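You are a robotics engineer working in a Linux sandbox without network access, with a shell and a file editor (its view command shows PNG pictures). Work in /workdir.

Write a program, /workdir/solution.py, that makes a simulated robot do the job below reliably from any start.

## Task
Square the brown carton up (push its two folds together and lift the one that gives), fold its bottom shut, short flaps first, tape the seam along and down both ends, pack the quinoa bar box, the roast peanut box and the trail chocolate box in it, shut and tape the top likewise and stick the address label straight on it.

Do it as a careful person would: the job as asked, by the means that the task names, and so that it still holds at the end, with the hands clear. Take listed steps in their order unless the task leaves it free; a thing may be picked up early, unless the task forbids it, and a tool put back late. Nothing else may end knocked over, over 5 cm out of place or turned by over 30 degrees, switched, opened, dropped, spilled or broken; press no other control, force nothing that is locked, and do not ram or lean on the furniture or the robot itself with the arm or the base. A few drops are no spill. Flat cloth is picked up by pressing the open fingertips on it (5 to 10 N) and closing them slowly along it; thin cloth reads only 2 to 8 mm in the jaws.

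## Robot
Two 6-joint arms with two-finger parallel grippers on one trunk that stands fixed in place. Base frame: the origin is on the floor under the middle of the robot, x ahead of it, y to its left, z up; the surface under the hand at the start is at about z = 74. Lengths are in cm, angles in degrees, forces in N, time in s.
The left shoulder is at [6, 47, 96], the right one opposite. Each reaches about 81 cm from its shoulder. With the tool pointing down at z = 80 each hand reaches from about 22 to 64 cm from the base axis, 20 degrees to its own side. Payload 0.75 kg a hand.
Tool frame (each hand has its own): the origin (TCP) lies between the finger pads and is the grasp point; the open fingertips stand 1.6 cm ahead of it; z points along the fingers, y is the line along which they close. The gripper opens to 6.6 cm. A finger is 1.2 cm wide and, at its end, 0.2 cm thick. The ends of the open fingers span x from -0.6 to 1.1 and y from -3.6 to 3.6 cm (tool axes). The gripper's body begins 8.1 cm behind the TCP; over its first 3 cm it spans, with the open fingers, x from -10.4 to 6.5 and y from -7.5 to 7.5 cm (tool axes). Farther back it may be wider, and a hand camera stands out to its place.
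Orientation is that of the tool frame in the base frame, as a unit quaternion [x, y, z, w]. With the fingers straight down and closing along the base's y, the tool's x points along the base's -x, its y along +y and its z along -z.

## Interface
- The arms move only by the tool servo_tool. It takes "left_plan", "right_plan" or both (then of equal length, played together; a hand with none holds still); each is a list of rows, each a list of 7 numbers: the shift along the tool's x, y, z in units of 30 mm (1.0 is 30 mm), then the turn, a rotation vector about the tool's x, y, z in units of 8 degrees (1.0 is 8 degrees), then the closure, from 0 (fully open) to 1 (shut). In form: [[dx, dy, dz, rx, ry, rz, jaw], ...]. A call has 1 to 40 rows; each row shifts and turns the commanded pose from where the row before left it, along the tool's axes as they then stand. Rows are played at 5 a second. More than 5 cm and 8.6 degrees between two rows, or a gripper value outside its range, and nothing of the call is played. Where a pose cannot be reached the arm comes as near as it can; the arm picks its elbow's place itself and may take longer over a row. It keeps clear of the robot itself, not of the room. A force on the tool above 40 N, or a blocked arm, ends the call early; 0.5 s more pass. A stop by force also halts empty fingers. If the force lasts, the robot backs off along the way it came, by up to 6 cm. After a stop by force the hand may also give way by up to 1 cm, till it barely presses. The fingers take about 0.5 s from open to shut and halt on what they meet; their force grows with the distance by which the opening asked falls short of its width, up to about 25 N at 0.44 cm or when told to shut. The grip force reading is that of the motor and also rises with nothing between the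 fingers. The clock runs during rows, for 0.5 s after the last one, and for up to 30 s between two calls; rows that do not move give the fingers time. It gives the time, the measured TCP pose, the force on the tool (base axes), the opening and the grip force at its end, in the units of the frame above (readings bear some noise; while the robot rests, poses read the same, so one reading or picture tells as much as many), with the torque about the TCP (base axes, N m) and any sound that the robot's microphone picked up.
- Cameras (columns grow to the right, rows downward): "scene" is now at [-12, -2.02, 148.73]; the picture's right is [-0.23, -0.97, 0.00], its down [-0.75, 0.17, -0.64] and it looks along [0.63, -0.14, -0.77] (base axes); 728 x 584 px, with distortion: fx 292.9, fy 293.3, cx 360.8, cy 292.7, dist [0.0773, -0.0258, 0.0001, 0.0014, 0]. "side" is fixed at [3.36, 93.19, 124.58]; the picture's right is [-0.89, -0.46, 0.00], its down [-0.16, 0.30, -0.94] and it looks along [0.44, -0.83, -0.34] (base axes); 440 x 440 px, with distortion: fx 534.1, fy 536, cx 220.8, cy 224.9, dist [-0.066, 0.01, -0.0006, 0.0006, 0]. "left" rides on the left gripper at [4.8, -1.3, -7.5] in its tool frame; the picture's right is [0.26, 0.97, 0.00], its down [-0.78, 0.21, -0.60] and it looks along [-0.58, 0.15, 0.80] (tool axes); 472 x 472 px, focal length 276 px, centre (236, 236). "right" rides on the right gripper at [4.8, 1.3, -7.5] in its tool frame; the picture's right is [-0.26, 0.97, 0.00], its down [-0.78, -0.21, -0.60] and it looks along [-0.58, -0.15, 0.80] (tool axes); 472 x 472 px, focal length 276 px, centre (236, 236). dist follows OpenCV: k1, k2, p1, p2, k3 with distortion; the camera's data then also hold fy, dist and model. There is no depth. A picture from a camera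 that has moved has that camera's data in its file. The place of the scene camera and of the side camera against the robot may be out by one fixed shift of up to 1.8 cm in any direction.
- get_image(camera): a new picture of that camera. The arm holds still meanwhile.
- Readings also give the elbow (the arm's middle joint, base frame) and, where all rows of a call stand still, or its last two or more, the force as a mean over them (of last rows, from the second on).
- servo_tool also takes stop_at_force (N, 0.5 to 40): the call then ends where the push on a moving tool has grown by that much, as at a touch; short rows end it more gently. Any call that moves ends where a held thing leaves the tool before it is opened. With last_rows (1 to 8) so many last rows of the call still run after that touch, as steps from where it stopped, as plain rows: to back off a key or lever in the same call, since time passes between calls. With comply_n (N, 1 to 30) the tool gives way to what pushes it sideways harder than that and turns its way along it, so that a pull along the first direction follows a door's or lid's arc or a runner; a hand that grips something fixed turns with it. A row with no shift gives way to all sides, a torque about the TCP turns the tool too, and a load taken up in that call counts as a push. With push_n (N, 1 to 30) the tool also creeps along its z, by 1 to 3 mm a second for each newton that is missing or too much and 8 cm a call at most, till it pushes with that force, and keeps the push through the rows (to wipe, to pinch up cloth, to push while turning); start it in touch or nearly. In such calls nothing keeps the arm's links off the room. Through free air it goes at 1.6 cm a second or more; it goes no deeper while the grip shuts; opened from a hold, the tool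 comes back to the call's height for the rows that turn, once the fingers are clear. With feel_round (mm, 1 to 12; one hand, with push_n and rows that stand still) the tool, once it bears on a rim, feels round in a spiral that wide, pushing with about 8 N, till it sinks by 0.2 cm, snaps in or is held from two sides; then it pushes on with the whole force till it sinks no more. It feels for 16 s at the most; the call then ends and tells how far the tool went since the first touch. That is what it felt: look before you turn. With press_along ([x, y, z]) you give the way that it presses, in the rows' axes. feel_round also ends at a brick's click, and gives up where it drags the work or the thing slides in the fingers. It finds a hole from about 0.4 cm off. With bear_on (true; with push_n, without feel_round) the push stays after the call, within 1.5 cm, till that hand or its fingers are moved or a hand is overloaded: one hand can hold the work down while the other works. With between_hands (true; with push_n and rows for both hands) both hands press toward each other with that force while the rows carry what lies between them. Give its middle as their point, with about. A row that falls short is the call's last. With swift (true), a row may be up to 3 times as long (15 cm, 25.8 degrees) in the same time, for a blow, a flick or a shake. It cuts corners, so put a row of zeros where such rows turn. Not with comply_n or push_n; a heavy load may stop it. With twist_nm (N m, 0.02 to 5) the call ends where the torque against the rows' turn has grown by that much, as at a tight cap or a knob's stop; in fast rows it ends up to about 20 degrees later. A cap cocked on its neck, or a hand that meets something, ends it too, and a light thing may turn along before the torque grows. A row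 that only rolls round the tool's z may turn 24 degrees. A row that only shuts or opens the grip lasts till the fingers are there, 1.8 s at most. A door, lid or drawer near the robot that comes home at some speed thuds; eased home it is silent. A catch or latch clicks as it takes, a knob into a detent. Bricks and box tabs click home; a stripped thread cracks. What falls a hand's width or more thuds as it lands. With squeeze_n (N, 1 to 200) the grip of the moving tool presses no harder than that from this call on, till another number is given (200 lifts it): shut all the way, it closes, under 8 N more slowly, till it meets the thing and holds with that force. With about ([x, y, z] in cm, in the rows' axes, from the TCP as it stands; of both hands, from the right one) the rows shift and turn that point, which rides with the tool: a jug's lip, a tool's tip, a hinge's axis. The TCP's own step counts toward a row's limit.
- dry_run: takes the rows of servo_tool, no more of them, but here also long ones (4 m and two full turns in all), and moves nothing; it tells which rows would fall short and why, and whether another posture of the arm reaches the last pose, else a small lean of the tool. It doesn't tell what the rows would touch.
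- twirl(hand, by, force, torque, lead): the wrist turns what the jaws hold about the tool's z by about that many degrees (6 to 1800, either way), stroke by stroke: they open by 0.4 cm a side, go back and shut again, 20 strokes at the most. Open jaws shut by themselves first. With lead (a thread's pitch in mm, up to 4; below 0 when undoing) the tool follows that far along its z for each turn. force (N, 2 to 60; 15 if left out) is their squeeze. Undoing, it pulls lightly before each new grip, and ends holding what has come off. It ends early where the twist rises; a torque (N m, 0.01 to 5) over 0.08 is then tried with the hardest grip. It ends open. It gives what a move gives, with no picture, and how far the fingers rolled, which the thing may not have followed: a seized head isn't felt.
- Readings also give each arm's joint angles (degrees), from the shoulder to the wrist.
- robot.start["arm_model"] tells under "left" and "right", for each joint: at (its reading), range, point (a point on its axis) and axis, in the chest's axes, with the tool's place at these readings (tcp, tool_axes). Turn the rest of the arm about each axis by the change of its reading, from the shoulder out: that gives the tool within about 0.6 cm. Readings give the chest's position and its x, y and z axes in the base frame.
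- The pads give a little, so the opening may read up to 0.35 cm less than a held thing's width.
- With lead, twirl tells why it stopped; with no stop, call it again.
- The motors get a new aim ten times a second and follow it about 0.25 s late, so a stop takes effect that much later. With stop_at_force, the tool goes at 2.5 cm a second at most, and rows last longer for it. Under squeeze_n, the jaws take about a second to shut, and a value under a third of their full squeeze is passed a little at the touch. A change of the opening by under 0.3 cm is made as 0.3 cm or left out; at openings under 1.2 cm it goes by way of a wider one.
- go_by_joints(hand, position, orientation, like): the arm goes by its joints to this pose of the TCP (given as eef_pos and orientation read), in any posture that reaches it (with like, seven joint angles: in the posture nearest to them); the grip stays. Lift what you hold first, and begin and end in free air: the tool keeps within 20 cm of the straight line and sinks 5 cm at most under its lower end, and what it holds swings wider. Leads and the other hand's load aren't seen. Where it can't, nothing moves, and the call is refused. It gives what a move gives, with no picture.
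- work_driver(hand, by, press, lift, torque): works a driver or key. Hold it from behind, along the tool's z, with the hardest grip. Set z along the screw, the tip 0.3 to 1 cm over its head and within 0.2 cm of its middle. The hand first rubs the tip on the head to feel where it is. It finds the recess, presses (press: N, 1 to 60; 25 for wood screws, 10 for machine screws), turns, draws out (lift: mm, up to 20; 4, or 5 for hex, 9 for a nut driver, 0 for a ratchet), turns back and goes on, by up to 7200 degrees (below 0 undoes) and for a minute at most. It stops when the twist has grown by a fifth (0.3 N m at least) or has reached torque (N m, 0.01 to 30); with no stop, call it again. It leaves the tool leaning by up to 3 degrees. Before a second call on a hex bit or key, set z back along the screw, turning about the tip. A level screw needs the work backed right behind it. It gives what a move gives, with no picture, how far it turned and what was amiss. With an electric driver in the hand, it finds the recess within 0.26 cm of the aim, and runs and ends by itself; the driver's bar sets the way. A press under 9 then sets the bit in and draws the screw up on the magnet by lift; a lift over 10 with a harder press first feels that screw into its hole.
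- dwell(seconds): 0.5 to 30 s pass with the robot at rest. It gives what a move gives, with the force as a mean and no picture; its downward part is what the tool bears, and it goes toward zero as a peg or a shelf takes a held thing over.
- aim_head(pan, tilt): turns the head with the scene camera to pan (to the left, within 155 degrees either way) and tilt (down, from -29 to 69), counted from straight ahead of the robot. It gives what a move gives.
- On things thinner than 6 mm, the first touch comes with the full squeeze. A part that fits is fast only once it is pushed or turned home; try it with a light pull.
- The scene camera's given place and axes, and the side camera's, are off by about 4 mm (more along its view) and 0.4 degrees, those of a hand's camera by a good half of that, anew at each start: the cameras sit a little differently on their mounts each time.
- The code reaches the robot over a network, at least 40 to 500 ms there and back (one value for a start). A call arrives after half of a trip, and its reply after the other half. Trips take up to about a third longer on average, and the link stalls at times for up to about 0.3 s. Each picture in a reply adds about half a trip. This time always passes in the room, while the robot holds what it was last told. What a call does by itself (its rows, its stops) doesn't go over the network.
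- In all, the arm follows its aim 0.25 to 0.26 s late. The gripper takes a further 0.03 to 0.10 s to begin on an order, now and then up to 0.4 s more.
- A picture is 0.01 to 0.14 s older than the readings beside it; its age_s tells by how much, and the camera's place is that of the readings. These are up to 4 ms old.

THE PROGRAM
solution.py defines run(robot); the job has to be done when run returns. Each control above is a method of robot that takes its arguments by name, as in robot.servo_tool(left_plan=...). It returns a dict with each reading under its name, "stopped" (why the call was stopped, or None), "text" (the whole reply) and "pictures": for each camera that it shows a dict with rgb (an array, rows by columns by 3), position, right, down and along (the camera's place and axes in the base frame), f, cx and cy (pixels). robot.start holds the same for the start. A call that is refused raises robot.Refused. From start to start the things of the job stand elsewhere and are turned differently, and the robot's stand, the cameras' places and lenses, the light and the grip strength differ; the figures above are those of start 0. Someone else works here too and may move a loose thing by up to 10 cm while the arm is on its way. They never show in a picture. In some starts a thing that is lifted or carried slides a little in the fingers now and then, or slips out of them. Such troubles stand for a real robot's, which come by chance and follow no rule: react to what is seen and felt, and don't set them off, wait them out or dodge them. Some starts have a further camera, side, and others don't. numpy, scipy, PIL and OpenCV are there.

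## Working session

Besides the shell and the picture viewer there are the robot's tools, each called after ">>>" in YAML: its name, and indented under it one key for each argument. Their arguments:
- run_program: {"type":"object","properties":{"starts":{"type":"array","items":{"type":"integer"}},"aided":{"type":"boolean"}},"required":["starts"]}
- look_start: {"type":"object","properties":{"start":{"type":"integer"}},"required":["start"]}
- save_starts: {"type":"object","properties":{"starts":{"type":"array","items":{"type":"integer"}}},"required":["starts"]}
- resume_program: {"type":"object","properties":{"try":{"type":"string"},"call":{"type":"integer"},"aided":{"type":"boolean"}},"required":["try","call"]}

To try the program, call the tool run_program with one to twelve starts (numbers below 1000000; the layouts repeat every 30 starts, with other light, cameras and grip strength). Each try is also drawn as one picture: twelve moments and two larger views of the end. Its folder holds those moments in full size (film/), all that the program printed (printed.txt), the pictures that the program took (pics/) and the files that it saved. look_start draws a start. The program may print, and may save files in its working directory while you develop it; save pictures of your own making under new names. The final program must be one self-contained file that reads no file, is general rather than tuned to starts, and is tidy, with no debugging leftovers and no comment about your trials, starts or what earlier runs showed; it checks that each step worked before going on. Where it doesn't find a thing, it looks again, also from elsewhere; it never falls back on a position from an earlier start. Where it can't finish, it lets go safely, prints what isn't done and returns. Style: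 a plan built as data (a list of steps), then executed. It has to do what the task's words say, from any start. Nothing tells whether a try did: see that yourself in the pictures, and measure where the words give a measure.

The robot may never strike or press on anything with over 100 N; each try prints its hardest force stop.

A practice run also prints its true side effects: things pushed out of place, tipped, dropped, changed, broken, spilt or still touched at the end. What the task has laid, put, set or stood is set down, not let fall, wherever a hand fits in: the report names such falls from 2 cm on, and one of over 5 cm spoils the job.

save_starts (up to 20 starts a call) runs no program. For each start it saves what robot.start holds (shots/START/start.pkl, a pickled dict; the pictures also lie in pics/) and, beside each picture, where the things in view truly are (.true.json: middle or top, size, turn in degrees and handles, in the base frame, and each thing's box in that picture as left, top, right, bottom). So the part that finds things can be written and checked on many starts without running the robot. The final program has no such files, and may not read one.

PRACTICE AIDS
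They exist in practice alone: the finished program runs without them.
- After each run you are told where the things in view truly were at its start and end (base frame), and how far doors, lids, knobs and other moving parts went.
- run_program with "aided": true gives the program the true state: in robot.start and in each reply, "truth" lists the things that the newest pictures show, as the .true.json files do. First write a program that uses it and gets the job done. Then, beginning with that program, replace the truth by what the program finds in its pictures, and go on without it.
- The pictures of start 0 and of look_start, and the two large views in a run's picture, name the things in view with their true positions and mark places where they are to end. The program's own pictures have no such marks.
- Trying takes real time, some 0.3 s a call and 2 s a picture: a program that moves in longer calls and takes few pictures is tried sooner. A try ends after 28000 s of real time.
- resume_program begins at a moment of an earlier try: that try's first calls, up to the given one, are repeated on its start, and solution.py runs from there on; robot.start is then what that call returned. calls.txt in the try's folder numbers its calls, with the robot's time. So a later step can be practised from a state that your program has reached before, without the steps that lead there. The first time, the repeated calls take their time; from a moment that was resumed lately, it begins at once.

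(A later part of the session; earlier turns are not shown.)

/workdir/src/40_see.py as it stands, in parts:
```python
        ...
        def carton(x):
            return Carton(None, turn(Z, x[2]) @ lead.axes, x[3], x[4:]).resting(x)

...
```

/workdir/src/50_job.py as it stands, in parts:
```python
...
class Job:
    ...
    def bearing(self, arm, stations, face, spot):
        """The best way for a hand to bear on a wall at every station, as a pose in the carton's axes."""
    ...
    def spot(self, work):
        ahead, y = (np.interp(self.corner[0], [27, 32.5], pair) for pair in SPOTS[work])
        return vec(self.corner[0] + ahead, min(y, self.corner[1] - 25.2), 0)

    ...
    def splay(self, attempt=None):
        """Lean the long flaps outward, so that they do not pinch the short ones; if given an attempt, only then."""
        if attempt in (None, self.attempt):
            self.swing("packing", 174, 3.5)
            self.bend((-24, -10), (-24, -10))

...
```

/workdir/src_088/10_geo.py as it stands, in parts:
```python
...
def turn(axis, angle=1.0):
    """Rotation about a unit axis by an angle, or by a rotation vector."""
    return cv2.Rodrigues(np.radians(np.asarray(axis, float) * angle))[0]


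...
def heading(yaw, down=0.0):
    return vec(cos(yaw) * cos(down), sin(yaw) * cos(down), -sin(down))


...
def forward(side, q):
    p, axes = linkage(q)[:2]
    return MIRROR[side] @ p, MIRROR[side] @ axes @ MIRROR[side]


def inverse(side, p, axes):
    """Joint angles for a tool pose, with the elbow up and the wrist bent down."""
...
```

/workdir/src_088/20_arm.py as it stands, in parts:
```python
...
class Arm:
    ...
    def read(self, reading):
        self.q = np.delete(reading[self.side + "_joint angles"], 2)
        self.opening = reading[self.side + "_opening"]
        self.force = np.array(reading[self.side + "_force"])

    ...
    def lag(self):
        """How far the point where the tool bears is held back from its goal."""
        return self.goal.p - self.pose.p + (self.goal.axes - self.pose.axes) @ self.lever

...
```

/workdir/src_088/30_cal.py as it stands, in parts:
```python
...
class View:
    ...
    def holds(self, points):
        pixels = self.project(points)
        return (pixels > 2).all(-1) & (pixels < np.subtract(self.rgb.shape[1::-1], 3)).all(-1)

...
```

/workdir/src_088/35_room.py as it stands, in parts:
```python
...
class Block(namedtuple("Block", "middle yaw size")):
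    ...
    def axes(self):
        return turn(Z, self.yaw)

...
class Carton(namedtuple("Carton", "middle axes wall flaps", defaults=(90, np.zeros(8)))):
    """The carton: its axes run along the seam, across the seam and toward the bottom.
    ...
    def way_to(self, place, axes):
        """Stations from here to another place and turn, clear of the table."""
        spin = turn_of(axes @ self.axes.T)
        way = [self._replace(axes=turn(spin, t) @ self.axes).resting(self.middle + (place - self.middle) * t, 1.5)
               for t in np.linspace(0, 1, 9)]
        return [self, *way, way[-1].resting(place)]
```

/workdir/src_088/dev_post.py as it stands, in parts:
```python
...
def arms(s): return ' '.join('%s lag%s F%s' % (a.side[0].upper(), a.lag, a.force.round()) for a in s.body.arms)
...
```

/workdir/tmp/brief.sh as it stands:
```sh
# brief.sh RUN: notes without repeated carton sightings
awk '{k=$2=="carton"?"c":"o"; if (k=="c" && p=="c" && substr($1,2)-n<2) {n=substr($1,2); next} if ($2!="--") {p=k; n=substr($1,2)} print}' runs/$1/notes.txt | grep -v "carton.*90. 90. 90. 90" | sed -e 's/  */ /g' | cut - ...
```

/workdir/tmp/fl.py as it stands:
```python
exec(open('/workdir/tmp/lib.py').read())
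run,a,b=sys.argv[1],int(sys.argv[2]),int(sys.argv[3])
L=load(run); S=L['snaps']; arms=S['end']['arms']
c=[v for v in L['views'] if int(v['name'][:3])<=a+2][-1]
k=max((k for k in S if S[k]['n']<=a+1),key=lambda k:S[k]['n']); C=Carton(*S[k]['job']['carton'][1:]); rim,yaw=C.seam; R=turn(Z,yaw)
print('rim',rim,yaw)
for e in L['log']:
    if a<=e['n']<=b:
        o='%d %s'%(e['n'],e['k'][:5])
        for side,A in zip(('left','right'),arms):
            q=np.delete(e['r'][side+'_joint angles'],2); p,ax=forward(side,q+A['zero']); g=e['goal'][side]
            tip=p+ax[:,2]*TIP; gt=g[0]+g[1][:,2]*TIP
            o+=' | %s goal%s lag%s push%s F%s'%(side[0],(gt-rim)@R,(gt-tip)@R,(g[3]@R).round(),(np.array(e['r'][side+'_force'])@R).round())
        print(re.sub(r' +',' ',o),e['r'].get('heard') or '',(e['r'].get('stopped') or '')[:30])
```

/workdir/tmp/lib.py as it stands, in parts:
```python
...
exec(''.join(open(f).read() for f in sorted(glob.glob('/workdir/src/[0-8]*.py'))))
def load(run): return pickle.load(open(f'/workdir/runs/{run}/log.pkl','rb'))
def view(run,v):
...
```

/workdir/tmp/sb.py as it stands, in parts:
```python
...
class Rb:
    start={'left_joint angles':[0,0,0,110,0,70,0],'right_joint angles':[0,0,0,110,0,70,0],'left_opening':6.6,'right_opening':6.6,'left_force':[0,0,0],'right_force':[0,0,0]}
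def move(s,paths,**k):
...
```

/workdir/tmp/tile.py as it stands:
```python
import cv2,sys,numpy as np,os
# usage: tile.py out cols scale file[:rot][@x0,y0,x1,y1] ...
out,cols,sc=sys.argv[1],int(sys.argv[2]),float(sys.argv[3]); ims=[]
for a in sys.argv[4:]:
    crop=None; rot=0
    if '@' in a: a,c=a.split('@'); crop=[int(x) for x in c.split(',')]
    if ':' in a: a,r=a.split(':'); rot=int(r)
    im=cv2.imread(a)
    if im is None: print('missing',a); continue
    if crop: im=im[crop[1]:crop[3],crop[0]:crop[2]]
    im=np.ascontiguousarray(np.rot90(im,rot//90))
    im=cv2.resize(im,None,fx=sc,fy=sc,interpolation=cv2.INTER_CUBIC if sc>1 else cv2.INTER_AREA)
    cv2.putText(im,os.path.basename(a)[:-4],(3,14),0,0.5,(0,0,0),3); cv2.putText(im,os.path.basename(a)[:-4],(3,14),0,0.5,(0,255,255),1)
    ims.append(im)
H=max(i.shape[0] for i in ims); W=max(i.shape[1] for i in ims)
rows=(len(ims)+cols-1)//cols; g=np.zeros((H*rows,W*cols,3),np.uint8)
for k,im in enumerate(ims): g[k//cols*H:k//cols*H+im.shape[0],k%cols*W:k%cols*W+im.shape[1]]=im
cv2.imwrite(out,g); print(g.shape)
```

View /workdir/tmp/t.png

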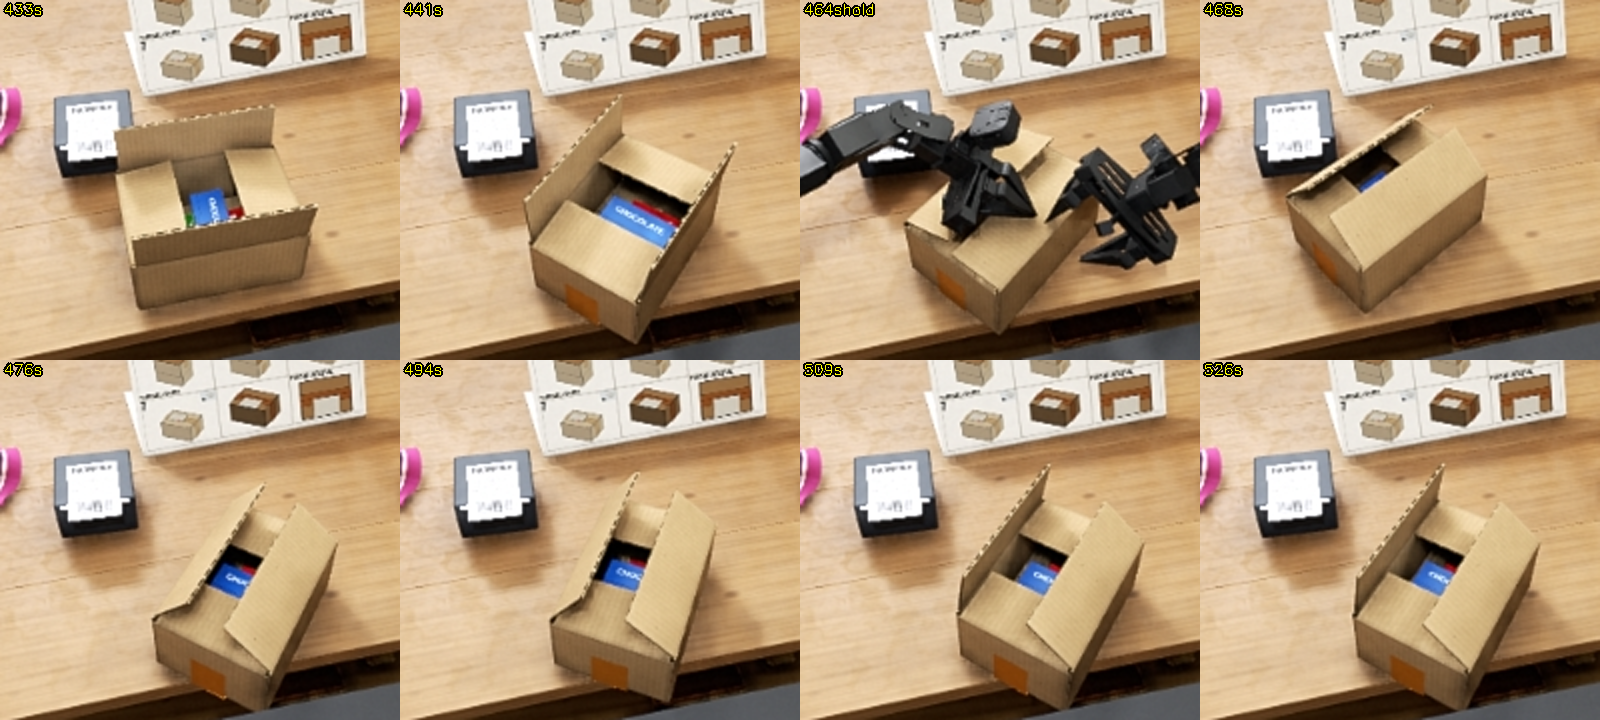

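```bash
cd /workdir && cat > tmp/fl2.py <<'E'
exec(open('/workdir/tmp/lib.py').read())
for run in sorted(os.listdir('/workdir/runs')):
    if run<sys.argv[1]: continue
    try: L=load(run)
    except Exception: continue
    S=L['snaps']; arms=S['end']['arms']
    try: notes=open(f'/workdir/runs/{run}/notes.txt').read().split('\n')
    except Exception: continue
    for i,l in enumerate(notes):
        if "long flaps" in l and 'fold' in l:
            k=l.split()[2]; a=S[k]['n']; b=S.get(str(int(k)+1),S['end'])['n']
            C=Carton(*S[k]['job']['carton'][1:]); rim,yaw=C.seam; R=turn(Z,yaw)
            pre=[x for x in notes[max(0,i-4):i] if 'carton [' in x]
            pre=[re.sub(r' +',' ',x.split(' q ')[1][4:]) for x in pre]
            F=[];lag=[]
            for e in L['log']:
                if a<e['n']<=min(b,a+22):
                    q=np.delete(e['r']['left_joint angles'],2); p,ax=forward('left',q+arms[0]['zero']); g=e['goal']['left']
                    lag.append(((g[0]-p)@R)[1]); F.append(np.linalg.norm(e['r']['right_force']))
            print(run,k,'Fmax %.0f lag %.1f'%(max(F[:11]),max(lag[:11])),[re.sub(r'T \[.*?\] \S+ \S+','',p)[:90] for p in pre])
E
python3 tmp/fl2.py 069
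```

```text
069_start0 9 Fmax 30 lag 0.8 [' [ 4. -1. 90. 88.]  rb=89', ' [ 4. -1. 90. 88.]  rb=89', ' [ 4. 0. 92. 31.] ']
070_start0 9 Fmax 9 lag 0.3 []
071_start0 9 Fmax 9 lag 0.3 []
071_start0 19 Fmax 10 lag 0.6 [' [ 0. 2. 82. 90.] ', ' [ 0. 2. 82. 90.] ', ' [ 2. -3. 32. 90.] ']
073_start3 9 Fmax 11 lag 0.3 [' [ 3. -2. 88. 85.] ', ' [ 2. -2. 86. 87.] ', ' [ 5. 0. 94. 22.] ']
076_start1 11 Fmax 10 lag 0.6 [' [ -8. -12. 92. 95.] ', ' [ -8. -12. 93. 94.] ', ' [ -8. -10. 94. 24.] ']
076_start1 23 Fmax 10 lag 0.6 [' [-4. -5. 94. 88.] ', ' [-4. -5. 94. 88.] ', ' [-2. -7. 90. 89.] ']
081_start6 12 Fmax 14 lag 0.9 [' [-8. -8. 80. 90.]  lw=89 lb=87', ' [-7. -8. 80. 89.]  lw=89 lb=87', ' [-8. -8. 24. 92.]  bb=-8']
083_start13 12 Fmax 12 lag 0.8 [' [-12. -10. 97. 92.] ', ' [ -8. -10. 21. 92.] ']
087_start13 24 Fmax 9 lag 0.6 [' [-6. -9. 87. 96.] ', ' [-6. -9. 84. 24.] ']
088_start14 12 Fmax 11 lag 0.9 [' [-12. -10. 95. 89.] ', ' [ -6. -10. 24. 89.] ']
088_start14 24 Fmax 17 lag 1.1 [' [-24. 36. 87. 93.] ', ' [-2. -8. 82. 28.] ']
088_start15 12 Fmax 11 lag 0.7 [' [-8. -8. 8. 89.] ', ' [-6. -9. 20. 92.] ']
088_start15 24 Fmax 28 lag 2.1 [' [-26. -9. 85. 92.] ', ' [ 0. -8. 84. 29.] ']
089_start16 12 Fmax 11 lag 0.8 [' [-10. -8. 6. 90.] ', ' [-8. -9. 21. 90.] ']
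089_start16 24 Fmax 27 lag 2.4 [' [-2. -9. 82. 91.] ', ' [-1. -8. 82. 28.] ']
089_start17 12 Fmax 9 lag 0.8 [' [-10. -10. 95. 94.] ', ' [ -8. -10. 24. 92.] ']
089_start17 24 Fmax 9 lag 0.2 [' [ -2. -10. 86. 94.] ', ' [-2. 93. 83. 30.] ']
089_start18 12 Fmax 11 lag 0.8 [' [-8. -6. 92. 86.] ', ' [-5. -7. 26. 86.] ']
089_start18 24 Fmax 32 lag 2.8 [' [ 2. -8. 84. 89.] ', ' [ 2. 93. 82. 36.] ']
089_start19 12 Fmax 10 lag 0.8 [' [-12. -10. 95. 86.] ', ' [ -8. -10. 22. 90.] ']
089_start19 24 Fmax 9 lag 0.3 [' [ -4. -10. 80. 92.] ', ' [-5. 93. 84. 29.] ']
089_start20 12 Fmax 10 lag 0.7 [' [-11. -10. 80. 92.] ', ' [ -6. -10. 23. 92.] ']
089_start20 24 Fmax 10 lag 0.5 [' [-20. -10. 94. 91.] ', ' [ -1. -10. 90. 34.] ']
089_start21 12 Fmax 11 lag 0.7 [' [ -8. -10. 91. 92.] ', ' [ -6. -10. 25. 89.] ']
089_start21 24 Fmax 34 lag 4.5 [' [-18. -9. 84. 94.] ', ' [-2. -7. 83. 34.] ']
```

```bash
cd /workdir && ls runs/089_start21 | grep -v png; cat > tmp/fl3.py <<'E'
exec(open('/workdir/tmp/lib.py').read())
for run in sorted(os.listdir('/workdir/runs')):
    try: L=load(run); V=L['views']
    except Exception: continue
    for v in V:
        if not isinstance(v,dict): continue
        st=str(v.get('step',''))
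        if ('set_short' in st or 'fold_long' in st) and v.get('truth'):
            F=v['truth']
            print(run,v['name'],st,' '.join('%s%s=%.0f'%(k[0],k.split()[1][0],t['now']) for k,t in F.items() if 'now' in t and abs(t['now'])>2.5))
E
python3 tmp/fl3.py | tail -70
```

```text
calls.txt
film
log.pkl
notes.txt
pics
printed.txt
solution.py
069_start0 195s.png 9 fold_long 
069_start0 210shold.png 9 fold_long bw=90 fb=83 rb=89 lb=89 lw=90 ft=12
069_start0 214s.png 9 fold_long fb=51 rb=88 rw=90
069_start0 215strouble.png 9 fold_long fb=51 rb=88 rw=90
069_start0 221s.png 9 fold_long fb=51 rb=88 rw=90
069_start0 236shold.png 9 fold_long bw=90 fb=90 rb=90 lb=90 lw=90 ft=11
069_start0 240s.png 9 fold_long rb=89 rw=89 fb=51 ft=9
069_start0 241strouble.png 9 fold_long rb=89 rw=89 fb=51 ft=9
069_start0 247s.png 9 fold_long rb=89 fb=51 rw=89 ft=9
069_start0 262shold.png 9 fold_long fb=90 bw=90 rb=90 lb=90 lw=90 bt=-4 ft=19
069_start0 266s.png 9 fold_long fb=52 rb=89
070_start0 195s.png 9 fold_long 
070_start0 218shold.png 9 fold_long fb=90 bb=87 lb=90 rb=90 bw=89 lw=91 bt=8
070_start0 222s.png 9 fold_long 
071_start0 195s.png 9 fold_long 
071_start0 218shold.png 9 fold_long bb=90 fb=90 lb=90 bw=88 rb=90 lw=92 rw=92 ft=5
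071_start0 222s.png 9 fold_long 
071_start0 475s.png 19 fold_long 
071_start0 498shold.png 19 fold_long bt=90 ft=90 bw=88 rt=90 lt=90 fb=90 bb=90 rb=90 rw=92 lb=90 lw=92
071_start0 502s.png 19 fold_long 
073_start3 197s.png 9 fold_long 
073_start3 220shold.png 9 fold_long bb=90 fb=90 lb=90 bw=92 rb=90 lw=88 ft=5
073_start3 224s.png 9 fold_long 
073_start3 225strouble.png 9 fold_long 
073_start3 231s.png 9 fold_long 
073_start3 254shold.png 9 fold_long fb=90 bb=90 bw=92 rb=90 lb=90 lw=88 bt=6 ft=-3
073_start3 258s.png 9 fold_long 
076_start1 217s.png 9 set_short lw=88
076_start1 225s.png 9 set_short 
076_start1 226s.png 9 set_short 
076_start1 237shold.png 9 set_short lb=144 rb=144 lw=88 bw=92 fb=-9 bb=-10
076_start1 241s.png 9 set_short 
076_start1 251s.png 11 fold_long 
076_start1 274shold.png 11 fold_long bb=90 fb=90 bw=92 lb=90 rb=90 ft=10 lw=88
076_start1 278s.png 11 fold_long 
076_start1 709s.png 21 set_short 
076_start1 710s.png 21 set_short 
076_start1 721shold.png 21 set_short lt=144 rt=144 lw=88 rw=88 lb=90 rb=90 bw=92 ft=-4 bt=-6 fb=90
076_start1 725s.png 21 set_short 
076_start1 735s.png 23 fold_long 
076_start1 758shold.png 23 fold_long bt=90 ft=88 bw=92 rt=90 lt=90 fb=90 bb=90 rb=90 rw=88 lb=90 lw=88
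076_start1 762s.png 23 fold_long 
081_start6 205s.png 10 set_short lw=86 lb=55
081_start6 206s.png 10 set_short lw=86 lb=55
081_start6 217shold.png 10 set_short rb=147 lb=143 rw=89 lw=89 bw=91 fb=-8 bb=-8
081_start6 221s.png 10 set_short lw=89 lb=87
081_start6 231s.png 12 fold_long bb=-8
081_start6 254shold.png 12 fold_long fb=90 bb=90 bw=92 rb=90 lb=90 rw=88 lw=88
081_start6 258s.png 12 fold_long 
087_start13 623shold.png 22 set_short rt=131 lt=148 lw=87 rw=87 lb=90 rb=90 bw=93 bt=-9 ft=-7 bb=90
087_start13 627s.png 22 set_short 
087_start13 658shold.png 24 fold_long ft=90 bt=90 bw=89 lt=90 rt=90 bb=90 fb=90 rb=90 lb=90 lw=91 rw=91
087_start13 662s.png 24 fold_long 
```

```bash
cd /workdir && for s in 16 17 18 19 20 21; do echo $s; grep -A2 "short flaps down" runs/089_start$s/notes.txt | grep -v "^--" | grep -v "press the" | sed -e 's/  */ /g' | cut -c1-120; done; python3 tmp/fl.py 089_start21 409 423
```

```text
16
#193 hold L lag[ 0.1 -0.1 0. ] F[-5. 0. 2.] R lag[-0.1 0.1 -0. ] F[-4. 1. 1.] 
#197 carton [44.4 -8.2 86.5] yaw 92 wall 88 q 0.69 [-10. -8. 6. 90.] 
#445 hold L lag[-0.2 0.1 -0.1] F[-5. 1. 4.] R lag[-0. -0.3 -0.4] F[-4. 3. 6.] 
#449 carton [44.7 -7.7 79.4] yaw -91 wall 88 q 0.63 [-2. -9. 82. 91.] 
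17
#221 carton [ 39.8 -12.3 86.5] yaw 91 wall 83 q 0.63 [ -9. -10. 42. 54.] 
#232 hold L lag[-0.2 0.1 -0.2] F[-2. 0. 2.] R lag[-0.1 0.1 -0.2] F[-3. 2. 2.] 
#472 hold L lag[-0.1 0.1 -0.1] F[-3. -2. 4.] R lag[-0. -0.4 -0.4] F[-2. 5. 6.] 
#476 carton [ 39.5 -10.9 79.4] yaw -91 wall 88 q 0.58 [ -2. -10. 86. 94.] 
18
#191 hold L lag[-0.2 0.1 -0.2] F[-4. 1. 2.] R lag[ 0.1 0.1 -0.1] F[-4. 2. 3.] 
#195 carton [ 38.8 -12.8 86.5] yaw 90 wall 90 q 0.67 [-8. -6. 92. 86.] 
#429 hold L lag[-0.2 0.2 -0.2] F[-3. 2. 4.] R lag[-0.2 -0.1 -0.1] F[-3. 2. 5.] 
#433 carton [ 38. -12.2 79.3] yaw -89 wall 90 q 0.61 [ 2. -8. 84. 89.] 
19
#194 carton [ 39.7 -12.2 86.5] yaw 91 wall 82 q 0.66 [-11. -10. 54. 54.] 
#205 hold L lag[ 0. 0.1 -0.1] F[-4. 2. 2.] R lag[ 0.1 0.1 -0.1] F[-3. 2. 2.] 
#458 hold L lag[-0. -0. -0.] F[-3. 1. 4.] R lag[ 0.2 -0.3 -0.3] F[-3. 3. 6.] 
#462 carton [ 39.3 -11.1 79.4] yaw -92 wall 88 q 0.65 [ -4. -10. 80. 92.] 
20
#193 hold L lag[ 0. 0.1 -0.1] F[-5. 1. 3.] R lag[-0. -0.1 0. ] F[-4. 2. 3.] 
#197 carton [43.8 -8.7 86.5] yaw 89 wall 90 q 0.69 [-11. -10. 80. 92.] 
#429 hold L lag[-0.1 0. -0.2] F[-3. -0. 4.] R lag[-0.1 -0.1 -0. ] F[-3. 2. 3.] 
#433 carton [44. -7.7 79.3] yaw -89 wall 89 q 0.65 [-20. -10. 94. 91.] 
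21
#193 hold L lag[-0.1 0.2 -0.3] F[-4. 1. 3.] R lag[-0.2 -0.1 -0.1] F[-3. 1. 3.] 
#197 carton [43.4 -8.5 86.5] yaw 92 wall 88 q 0.70 [ -8. -10. 91. 92.] 
#420 hold L lag[-0.2 0.2 -0.1] F[-4. 0. 3.] R lag[-0.1 -0.3 -0.3] F[-3. 3. 6.] 
#424 carton [43.4 -8.8 79.4] yaw -87 wall 92 q 0.70 [-18. -9. 84. 94.] 
rim [43.5 -8.9 84.4] 93.25
410 servo | l goal[14.5 -0. 6. ] lag[ 0.1 -0.1 -0.2] push[0. 0. 0.] F[-0. -1. 1.] | r goal[-14.5 0. 6. ] lag[-0. 0.1 -0. ] push[0. 0. 0.] F[-1. -0. 1.]  
411 servo | l goal[ 6.8 -0. 3.1] lag[-0. 0.2 -0.1] push[0. 0. 0.] F[4. 4. 2.] | r goal[-6.8 0. 3.1] lag[-0.1 0.1 0.1] push[0. 0. 0.] F[-1. 4. 2.]  
412 servo | l goal[ 6.5 -0. 2.3] lag[0. 0.1 0. ] push[-1. -0. -2.] F[2. 3. 4.] | r goal[-6.5 0. 2.3] lag[-0.2 0. 0. ] push[ 1. 0. -2.] F[-0. 3. 3.]  
413 servo | l goal[ 6.5 -0. 1.4] lag[-0.1 0.1 0.1] push[-1. 0. -4.] F[3. 3. 4.] | r goal[-6.5 0. 1.4] lag[-0.2 -0.1 0. ] push[ 1. -0. -4.] F[1. 2. 4.]  
414 servo | l goal[6.6 0. 0.6] lag[ 0.1 -0. -0. ] push[ 0. -0. -5.] F[2. 2. 4.] | r goal[-6.6 -0. 0.6] lag[-0.2 -0.1 -0.1] push[-0. 0. -5.] F[1. 3. 5.]  
415 servo | l goal[ 6.8 -0. -0.1] lag[ 0.3 -0.1 -0.1] push[ 1. 0. -5.] F[0. 2. 4.] | r goal[-6.8 0. -0.1] lag[-0.1 -0.1 0. ] push[-1. -0. -5.] F[1. 3. 5.]  
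416 servo | l goal[ 7. 0. -0.8] lag[ 0.3 -0.1 -0.1] push[ 2. -0. -5.] F[1. 4. 4.] | r goal[-7. -0. -0.8] lag[ 0.2 0.5 -0.1] push[-2. 0. -5.] F[1. 3. 5.]  
417 servo | l goal[ 7.4 0. -1.4] lag[-0.1 0.4 -0.2] push[ 3. 0. -5.] F[1. 4. 5.] | r goal[-7.4 -0. -1.4] lag[ 0.2 0.4 -0.2] push[-3. -0. -5.] F[0. 3. 6.]  
418 servo | l goal[ 7.8 -0. -1.9] lag[ 0.1 0. -0.2] push[ 4. -0. -4.] F[1. 3. 5.] | r goal[-7.8 0. -1.9] lag[-0.1 0.1 -0.1] push[-4. 0. -4.] F[1. 4. 5.]  
419 servo | l goal[ 8.2 -0. -2.4] lag[ 0.2 0.2 -0.1] push[ 5. 0. -4.] F[1. 4. 3.] | r goal[-8.2 0. -2.4] lag[-0.3 0.1 -0.3] push[-5. -0. -4.] F[3. 3. 5.]  
421 dwell | l goal[ 8.2 -0. -2.4] lag[0.2 0.1 0. ] push[ 5. 0. -4.] F[1. 4. 3.] | r goal[-8.2 0. -2.4] lag[-0.2 0.1 -0.2] push[-5. -0. -4.] F[2. 2. 4.]  
422 servo | l goal[ 6.5 -0. 2.8] lag[-0.1 -0.1 0.5] push[0. 0. 0.] F[-4. -3. -1.] | r goal[-6.5 0. 2.8] lag[-0.2 -0.1 0. ] push[0. 0. 0.] F[ 2. -2. -3.]  
423 servo | l goal[53.5 10.5 18. ] lag[-0. -0.3 -0. ] push[0. 0. 0.] F[-1. -3. 1.] | r goal[-52.3 16.5 18. ] lag[0.2 0.2 0.2] push[0. 0. 0.] F[ 3. 2. -2.]  
```

```bash
cd /workdir && for s in 17 18 19; do echo $s; sh tmp/brief.sh 089_start$s 130 | sed -n '/-- 14/,/-- 15/p'; done; grep TROUBLE runs/089_start19/notes.txt | cut -c150-700; sh tmp/brief.sh 089_start19 130 | tail -12
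```

```text
17
#331 -- 14 turn the carton over
#335 TROUBLE the move was stopped: stopped in row 29 (right hand): the force on the tool passed its limit at 46 N (the readings ar
#349 carton [36.9 -8.4 85.4] yaw -86 wall 90 q 0.54 [] 
#356 carton [35.6 -1.1 79.4] yaw -7 wall 90 q 0.43 [-0. 2. 6. -4.] 
#356 -- 15 spread the top flaps
18
#289 -- 14 turn the carton over
#294 TROUBLE the move was stopped: stopped in row 25 (right hand): the force on the tool passed its limit at 52 N (the readings ar
#307 carton [38. -8.7 85.4] yaw -99 wall 90 q 0.55 [] 
#314 carton [34.5 -1.4 79.3] yaw -9 wall 89 q 0.47 [ 4. 2. 3. -2.] 
#314 -- 15 spread the top flaps
19
#304 -- 14 turn the carton over
#309 TROUBLE the move was stopped: stopped in row 26 (right hand): the force on the tool passed its limit at 48 N (the readings ar
#322 carton [36.5 -8.2 85.4] yaw -92 wall 90 q 0.48 [] 
#326 TROUBLE the move was stopped: stopped in row 28 (left hand): the force on the tool passed its limit at 40 N (the readings are
#334 carton [35. -4.5 79.4] yaw -7 wall 88 q 0.46 [ 4. -6. 4. -2.] 
#334 -- 15 spread the top flaps
op); the commanded pose is now the measured one [('turn_over', 'self.carry(carton.way_to(self.spot("rolling"), turn(heading('), ('carry', 'play(*[at(place, squeeze) for place in stations[1:]], step=1'), ('play', 'self.body.move({arm: [stage[arm] for stage in stages] for ar')] L lag[0. 0. 0.] F[ 4. -2. -1.] R lag[0. 0. 0.] F[2. 1. 5.]
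p); the commanded pose is now the measured one [('turn_over', 'self.carry(self.carton.way_to(self.spot("packing"), turn(hea'), ('carry', 'play(*[at(place, squeeze) for place in stations[1:]], step=1'), ('play', 'self.body.move({arm: [stage[arm] for stage in stages] for ar')] L lag[0. 0. 0.] F[1. 0. 5.] R lag[0. 0. 0.] F[ 1.  1. -4.]
#534 (10.1, 0.0, 39.3, 0.0, 12.0) roller [10.3 -0.1 0.7] [ 1. -3. 2.] 2.18 rip
#535 (12.5, 0.0, 50.0) 0.5 roller [13.6 -0.1 1. ] [ 1. -5. -4.] 2.18 
#537 (12.2, 0.0, 56.0, 90.0) 0.5 roller [14.1 -0.2 -0.2] [-1. 5. -5.] 2.18 
#538 (11.8, -1.9, 62.0, 90.0) 0.5 roller [13.9 -0.4 -1.4] [ 0. -3. -3.] 2.18 
#539 (11.3, -1.9, 62.0, 90.0, 0.0) 0.5 roller [12.3 -0.4 -1.7] [ 0. -3. -3.] 2.18 rip
#540 (11.3, -1.9, 62.0, 90.0, 7.0) 0.5 roller [11.9 -0.2 -2. ] [-5. 4. -3.] 2.21 rip
#541 (11.3, -5.7, 62.0, 90.0, 0.0) 0.5 roller [11.6 -0.4 -6.1] [ 0. -0. -5.] 2.24 rip, snap, rip
#542 (11.8, -4.0, 36.0, 90.0) 0.5 roller [12.1 -0.1 -4.3] [ 0. -4. -4.] 2.24 snap
#543 (0.0, 8.0, 10.0) 0.5 roller [-0.8 0.2 9.3] [-0. -2. -6.] 2.24 
#554 taped [1 1 1 1 1 1 1 1 1 1 1 1 1]
#556 taped [1 1 1 1 1 1 1 1 1 1 1 1 1]
#557 -- 26 stick the address label on
```

```bash
cd /workdir && python3 tmp/tile.py tmp/t.png 4 1.4 runs/089_start17/336strouble.png@200,170,480,420 runs/089_start18/295strouble.png@200,170,480,420 runs/089_start19/310strouble.png@200,170,480,420 runs/089_start19/327strouble.png@200,170,480,420 $(ls runs/089_start19/5[5-9]*s.png | tail -4 | sed 's/$/@200,170,480,420/')
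```

```text
(700, 1568, 3)
```

View /workdir/tmp/t.png

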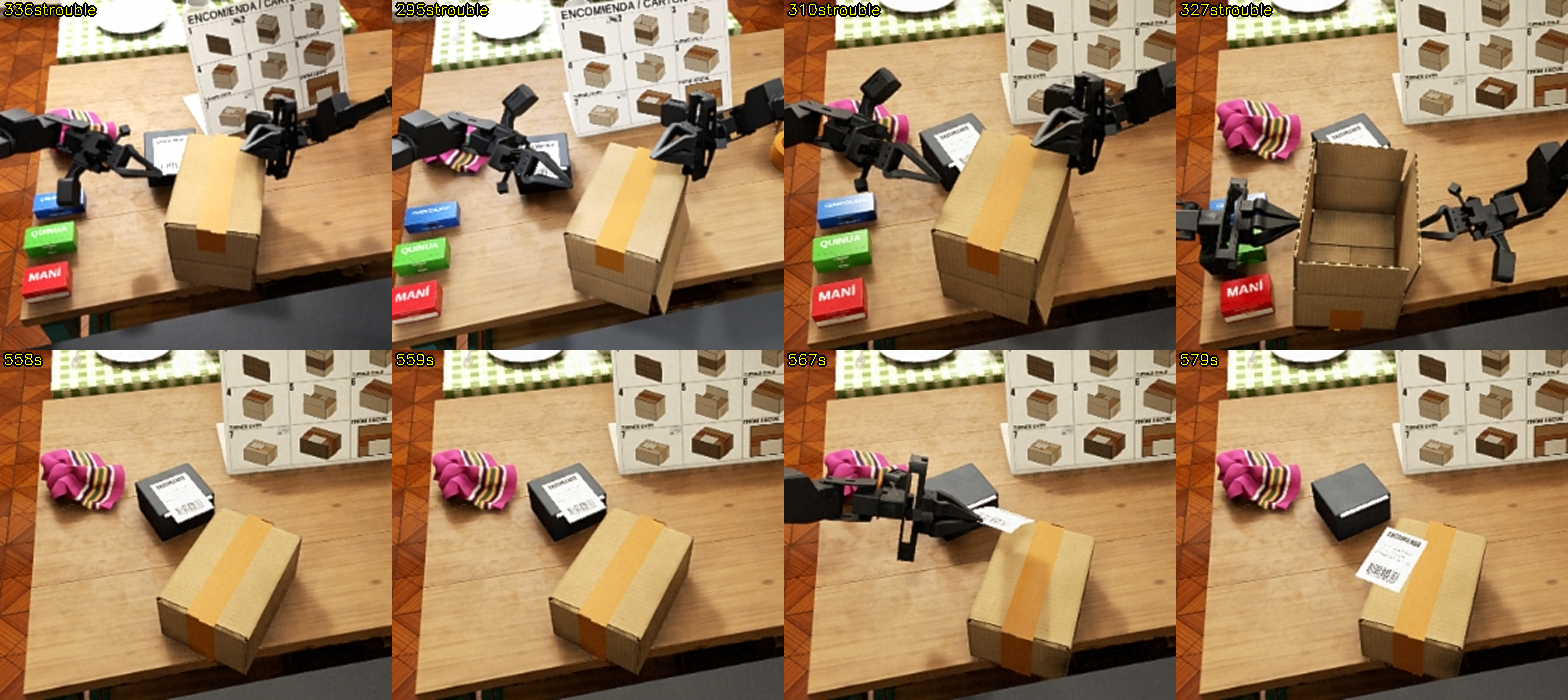

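```bash
cd /workdir && cat > tmp/to.py <<'E'
exec(open('/workdir/tmp/lib.py').read())
def unplain(d):
    f = lambda v: globals()[v[0]](*map(f, v[1:])) if isinstance(v, tuple) and v and isinstance(v[0], str) and v[0][0].isupper() else {k: f(x) for k, x in v.items()} if isinstance(v, dict) else [f(x) for x in v] if isinstance(v, list) else v
    return {k: f(v) for k, v in d.items()}
class A:
    def __init__(s,side): s.side=side
for run in sys.argv[1:]:
    L=load(run); S=L['snaps']; a,b=S['14']['n'],S['15']['n']
    print('=====',run)
    for e in L['log']:
        if a<e['n']<=b and (e['r'].get('stopped') or np.linalg.norm(e['goal']['left'][3])>1): print(e['n'],*[(np.delete(e['r'][s+'_joint angles'],2).round(),np.array(e['r'][s+'_force']).round()) for s in ('left','right')],(e['r'].get('stopped') or '')[:200],e['r'].get('heard') or '')
    job=Job.__new__(Job); job.__dict__.update(unplain(S['14']['job'])); carton=job.carton
    near = -np.sign(carton.axes[1, 1]); upright = turn(Z, -8) @ np.diag([-near, -near, 1.0])
    st=carton.way_to(job.spot("rolling"), turn(heading(82), 90) @ upright); spot=near * 6 * X + 0.8 * Z
    side=Y*np.sign(st[0].axes[1,1])
    for s,face in (('left',side),('right',-side)):
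        g=job.bearing(A(s),st,face,spot)
        print(s,g.axes[:,2].round(2)); print(np.array([np.r_[inverse(s,*p.holds(g)[:2])] for p in st]).round().T)
E
python3 tmp/to.py 089_start17 089_start18 089_start19 089_start20 | sed 's/array//g'
```

```text
===== 089_start17
334 (([39., 51., 70., 74., 70., 29.]), ([ 9.,  5., -2.])) (([  41.,    4.,  151.,  139.,   39., -127.]), ([-7., -8., -2.]))  
335 (([ 37.,  50.,  65.,  79.,  81., 124.]), ([ 1., -1., -1.])) (([ 16.,  42., 100.,  94., 110., -34.]), ([2., 0., 0.])) stopped in row 29 (right hand): the force on the tool passed its limit at 46 N (the readings are from after the stop); the commanded pose is now the measured one 
344 (([  38.,   54.,   72.,   84.,   74., -126.]), ([-0., 11.,  1.])) (([ 23.,  34., 147., 129.,  90., -92.]), ([-6., -9., -0.]))  
345 (([ 35.,  51.,  78.,  96.,  80., -42.]), ([-3., 11.,  2.])) (([ 17.,  38., 127., 118.,  95.,  12.]), ([ -4., -10.,   2.]))  
351 (([ 54.,  30., 120., 149.,  42., -20.]), ([-2., 10., -1.])) (([ 19.,  32., 133., 109.,  74., -18.]), ([ -0., -10.,   1.]))  
352 (([29., 50., 90., 79., 82., 99.]), ([-1., 11.,  4.])) (([ 29.,  43., 120., 116.,  76.,  75.]), ([ -4., -11.,   2.]))  
left [-0.2  0.9 -0.3]
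[[ 38.  38.  38.  37.  37.  36.  35.  35.  34.  33.  33.]
 [ 51.  49.  46.  44.  43.  43.  43.  45.  47.  50.  51.]
 [ 70.  70.  70.  70.  69.  68.  67.  67.  67.  66.  66.]
 [ 77.  77.  76.  75.  76.  76.  77.  79.  80.  81.  81.]
 [ 70.  71.  73.  75.  77.  79.  80.  81.  81.  81.  81.]
 [ 31.  33.  47.  61.  75.  87.  98. 109. 118. 127. 126.]]
right [ 0.3 -0.8 -0.5]
[[  41.   41.   33.   26.   21.   18.   16.   15.   15.   15.   15.]
 [   4.   -0.   -5.   -4.    1.    7.   16.   25.   36.   47.   49.]
 [ 152.  151.  145.  139.  132.  126.  120.  114.  108.  100.   99.]
 [ 138.  134.  104.   90.   85.   84.   84.   86.   89.   92.   92.]
 [  39.   36.   41.   53.   65.   76.   86.   94.  102.  109.  109.]
 [-126. -121.  -87.  -68.  -57.  -50.  -45.  -40.  -36.  -30.  -32.]]
===== 089_start18
293 (([  38.,   53.,   64.,   79.,   70., -145.]), ([10.,  5., -2.])) (([  44.,    2.,  153.,  150.,   39., -126.]), ([-6., -8., -3.]))  
294 (([ 37.,  47.,  66.,  84.,  79., -64.]), ([ 5., -2., -2.])) (([ 15.,  27., 110.,  93., 102., -32.]), ([2., 0., 5.])) stopped in row 25 (right hand): the force on the tool passed its limit at 52 N (the readings are from after the stop); the commanded pose is now the measured one 
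303 (([ 44.,  56.,  85., 122.,  74., -83.]), ([ 2., 12.,  2.])) (([  17.,   11.,  157.,  119.,   65., -132.]), ([ -7., -10.,   0.]))  
304 (([ 37.,  37.,  97., 114.,  55.,  14.]), ([-2., 14.,  3.])) (([ 12.,  42., 111.,  99., 102., -32.]), ([ -5., -10.,   8.]))  
309 (([ 46.,  29., 110., 121.,  28.,   9.]), ([-0., 14.,  1.])) (([ 24.,  30., 143., 132.,  76., -21.]), ([ -5., -14.,  -2.]))  
310 (([ 29.,  52.,  79.,  74.,  84., 114.]), ([-2., 14.,  1.])) (([ 27.,  42., 122., 117.,  78.,  79.]), ([ -4., -13.,   4.]))  
left [-0.2  0.9 -0.3]
[[  39.   39.   38.   38.   37.   36.   36.   35.   35.   34.   34.]
 [  53.   51.   48.   45.   44.   43.   44.   45.   46.   49.   51.]
 [  67.   67.   67.   68.   68.   68.   68.   68.   68.   68.   68.]
 [  76.   75.   75.   75.   76.   77.   78.   79.   80.   82.   82.]
 [  73.   73.   75.   77.   79.   80.   80.   81.   81.   80.   80.]
 [-148. -146. -132. -119. -106.  -94.  -83.  -72.  -63.  -54.  -56.]]
right [ 0.3 -0.8 -0.5]
[[  45.   45.   35.   28.   22.   19.   16.   15.   15.   15.   15.]
 [   3.   -1.   -6.   -6.   -1.    6.   14.   24.   35.   47.   49.]
 [ 153.  153.  147.  141.  135.  128.  122.  116.  110.  102.  101.]
 [ 147.  143.  109.   92.   86.   85.   85.   87.   89.   92.   91.]
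 [  38.   34.   38.   50.   63.   74.   84.   93.  101.  109.  109.]
 [-129. -125.  -89.  -68.  -57.  -50.  -45.  -41.  -37.  -32.  -34.]]
===== 089_start19
308 (([  37.,   53.,   66.,   77.,   74., -150.]), ([11.,  4., -2.])) (([  44.,    3.,  152.,  145.,   36., -126.]), ([-6., -8., -3.]))  
309 (([ 36.,  48.,  66.,  82.,  83., -66.]), ([ 4., -2., -1.])) (([ 17.,  30., 107.,  92., 101., -32.]), ([2., 1., 5.])) stopped in row 26 (right hand): the force on the tool passed its limit at 48 N (the readings are from after the stop); the commanded pose is now the measured one 
318 (([  37.,   53.,   73.,   87.,   77., -126.]), ([ 1., 13.,  1.])) (([  33.,   12.,  154.,  135.,   59., -136.]), ([ -6., -11.,   0.]))  
319 (([ 32.,  51.,  78., 100.,  81., -41.]), ([-3., 12.,  4.])) (([ 15.,  43., 109.,  97., 100., -33.]), ([ -5., -11.,   4.]))  
325 (([ 47.,  43., 118., 149.,  75., -82.]), ([-1., 12.,  0.])) (([ 23.,  30., 140., 119.,  74., -20.]), ([ -2., -12.,   1.]))  
326 (([ 34.,  40., 105., 109.,  68.,  31.]), ([1., 0., 5.])) (([ 24.,  40., 125., 109.,  78.,  77.]), ([ 1.,  1., -4.])) stopped in row 28 (left hand): the force on the tool passed its limit at 40 N (the readings are from after the stop); the commanded pose is now the measured one 
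left [-0.2  0.9 -0.3]
[[  38.   38.   37.   37.   36.   36.   35.   35.   34.   33.   33.]
 [  53.   51.   48.   46.   45.   44.   44.   45.   47.   50.   52.]
 [  66.   66.   67.   67.   66.   66.   66.   66.   66.   66.   66.]
 [  75.   75.   75.   75.   75.   76.   77.   79.   80.   81.   81.]
 [  73.   73.   76.   78.   79.   80.   81.   81.   81.   81.   81.]
 [-147. -146. -132. -118. -105.  -93.  -82.  -71.  -62.  -53.  -54.]]
right [ 0.3 -0.8 -0.5]
[[  44.   44.   35.   28.   22.   19.   16.   15.   15.   15.   15.]
 [   4.   -0.   -5.   -5.   -0.    7.   15.   25.   35.   47.   50.]
 [ 152.  152.  146.  140.  133.  127.  121.  115.  108.  100.   99.]
 [ 145.  141.  108.   92.   86.   84.   85.   87.   89.   92.   92.]
 [  38.   34.   39.   51.   63.   75.   85.   93.  102.  109.  109.]
 [-128. -124.  -88.  -68.  -57.  -50.  -44.  -40.  -36.  -30.  -32.]]
===== 089_start20
303 (([ 34.,  58.,  74., 102.,  78., -42.]), ([11.,  4., -3.])) (([  34.,   24.,  146.,  142.,   73., -109.]), ([-8., -8., -1.]))  
304 (([34., 41., 77., 79., 58., 71.]), ([2., 9., 1.])) (([ 15.,  50., 103., 109., 107.,  -3.]), ([-5., -9.,  2.]))  
309 (([ 44.,  36., 109., 144.,  44., -44.]), ([-1., 12.,  0.])) (([ 23.,  32., 133., 128.,  73., -16.]), ([ -5., -11.,  -1.]))  
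310 (([25., 43., 87., 65., 73., 88.]), ([-3., 12.,  5.])) (([ 30.,  46., 108., 114.,  75.,  86.]), ([ -5., -14.,   4.]))  
left [-0.4  0.9  0. ]
[[ 33.  33.  33.  33.  34.  34.  34.  34.  33.  33.  33.]
 [ 57.  55.  48.  42.  38.  35.  34.  35.  36.  40.  41.]
 [ 74.  75.  81.  85.  87.  87.  86.  84.  81.  77.  77.]
 [101. 101. 101. 101.  99.  95.  91.  87.  82.  77.  78.]
 [ 78.  77.  74.  70.  66.  62.  60.  58.  58.  58.  58.]
 [-43. -42. -29. -16.  -2.  13.  28.  44.  58.  73.  70.]]
right [ 0.3 -0.9 -0.2]
[[  35.   35.   30.   25.   22.   19.   17.   16.   15.   15.   15.]
 [  24.   20.   13.   11.   12.   16.   22.   29.   38.   48.   50.]
 [ 146.  146.  143.  138.  133.  128.  123.  117.  111.  104.  103.]
 [ 143.  142.  128.  117.  110.  106.  105.  106.  107.  109.  109.]
 [  69.   67.   64.   66.   72.   78.   85.   91.   97.  103.  104.]
 [-111. -109.  -87.  -68.  -52.  -39.  -29.  -20.  -12.   -4.   -5.]]
```

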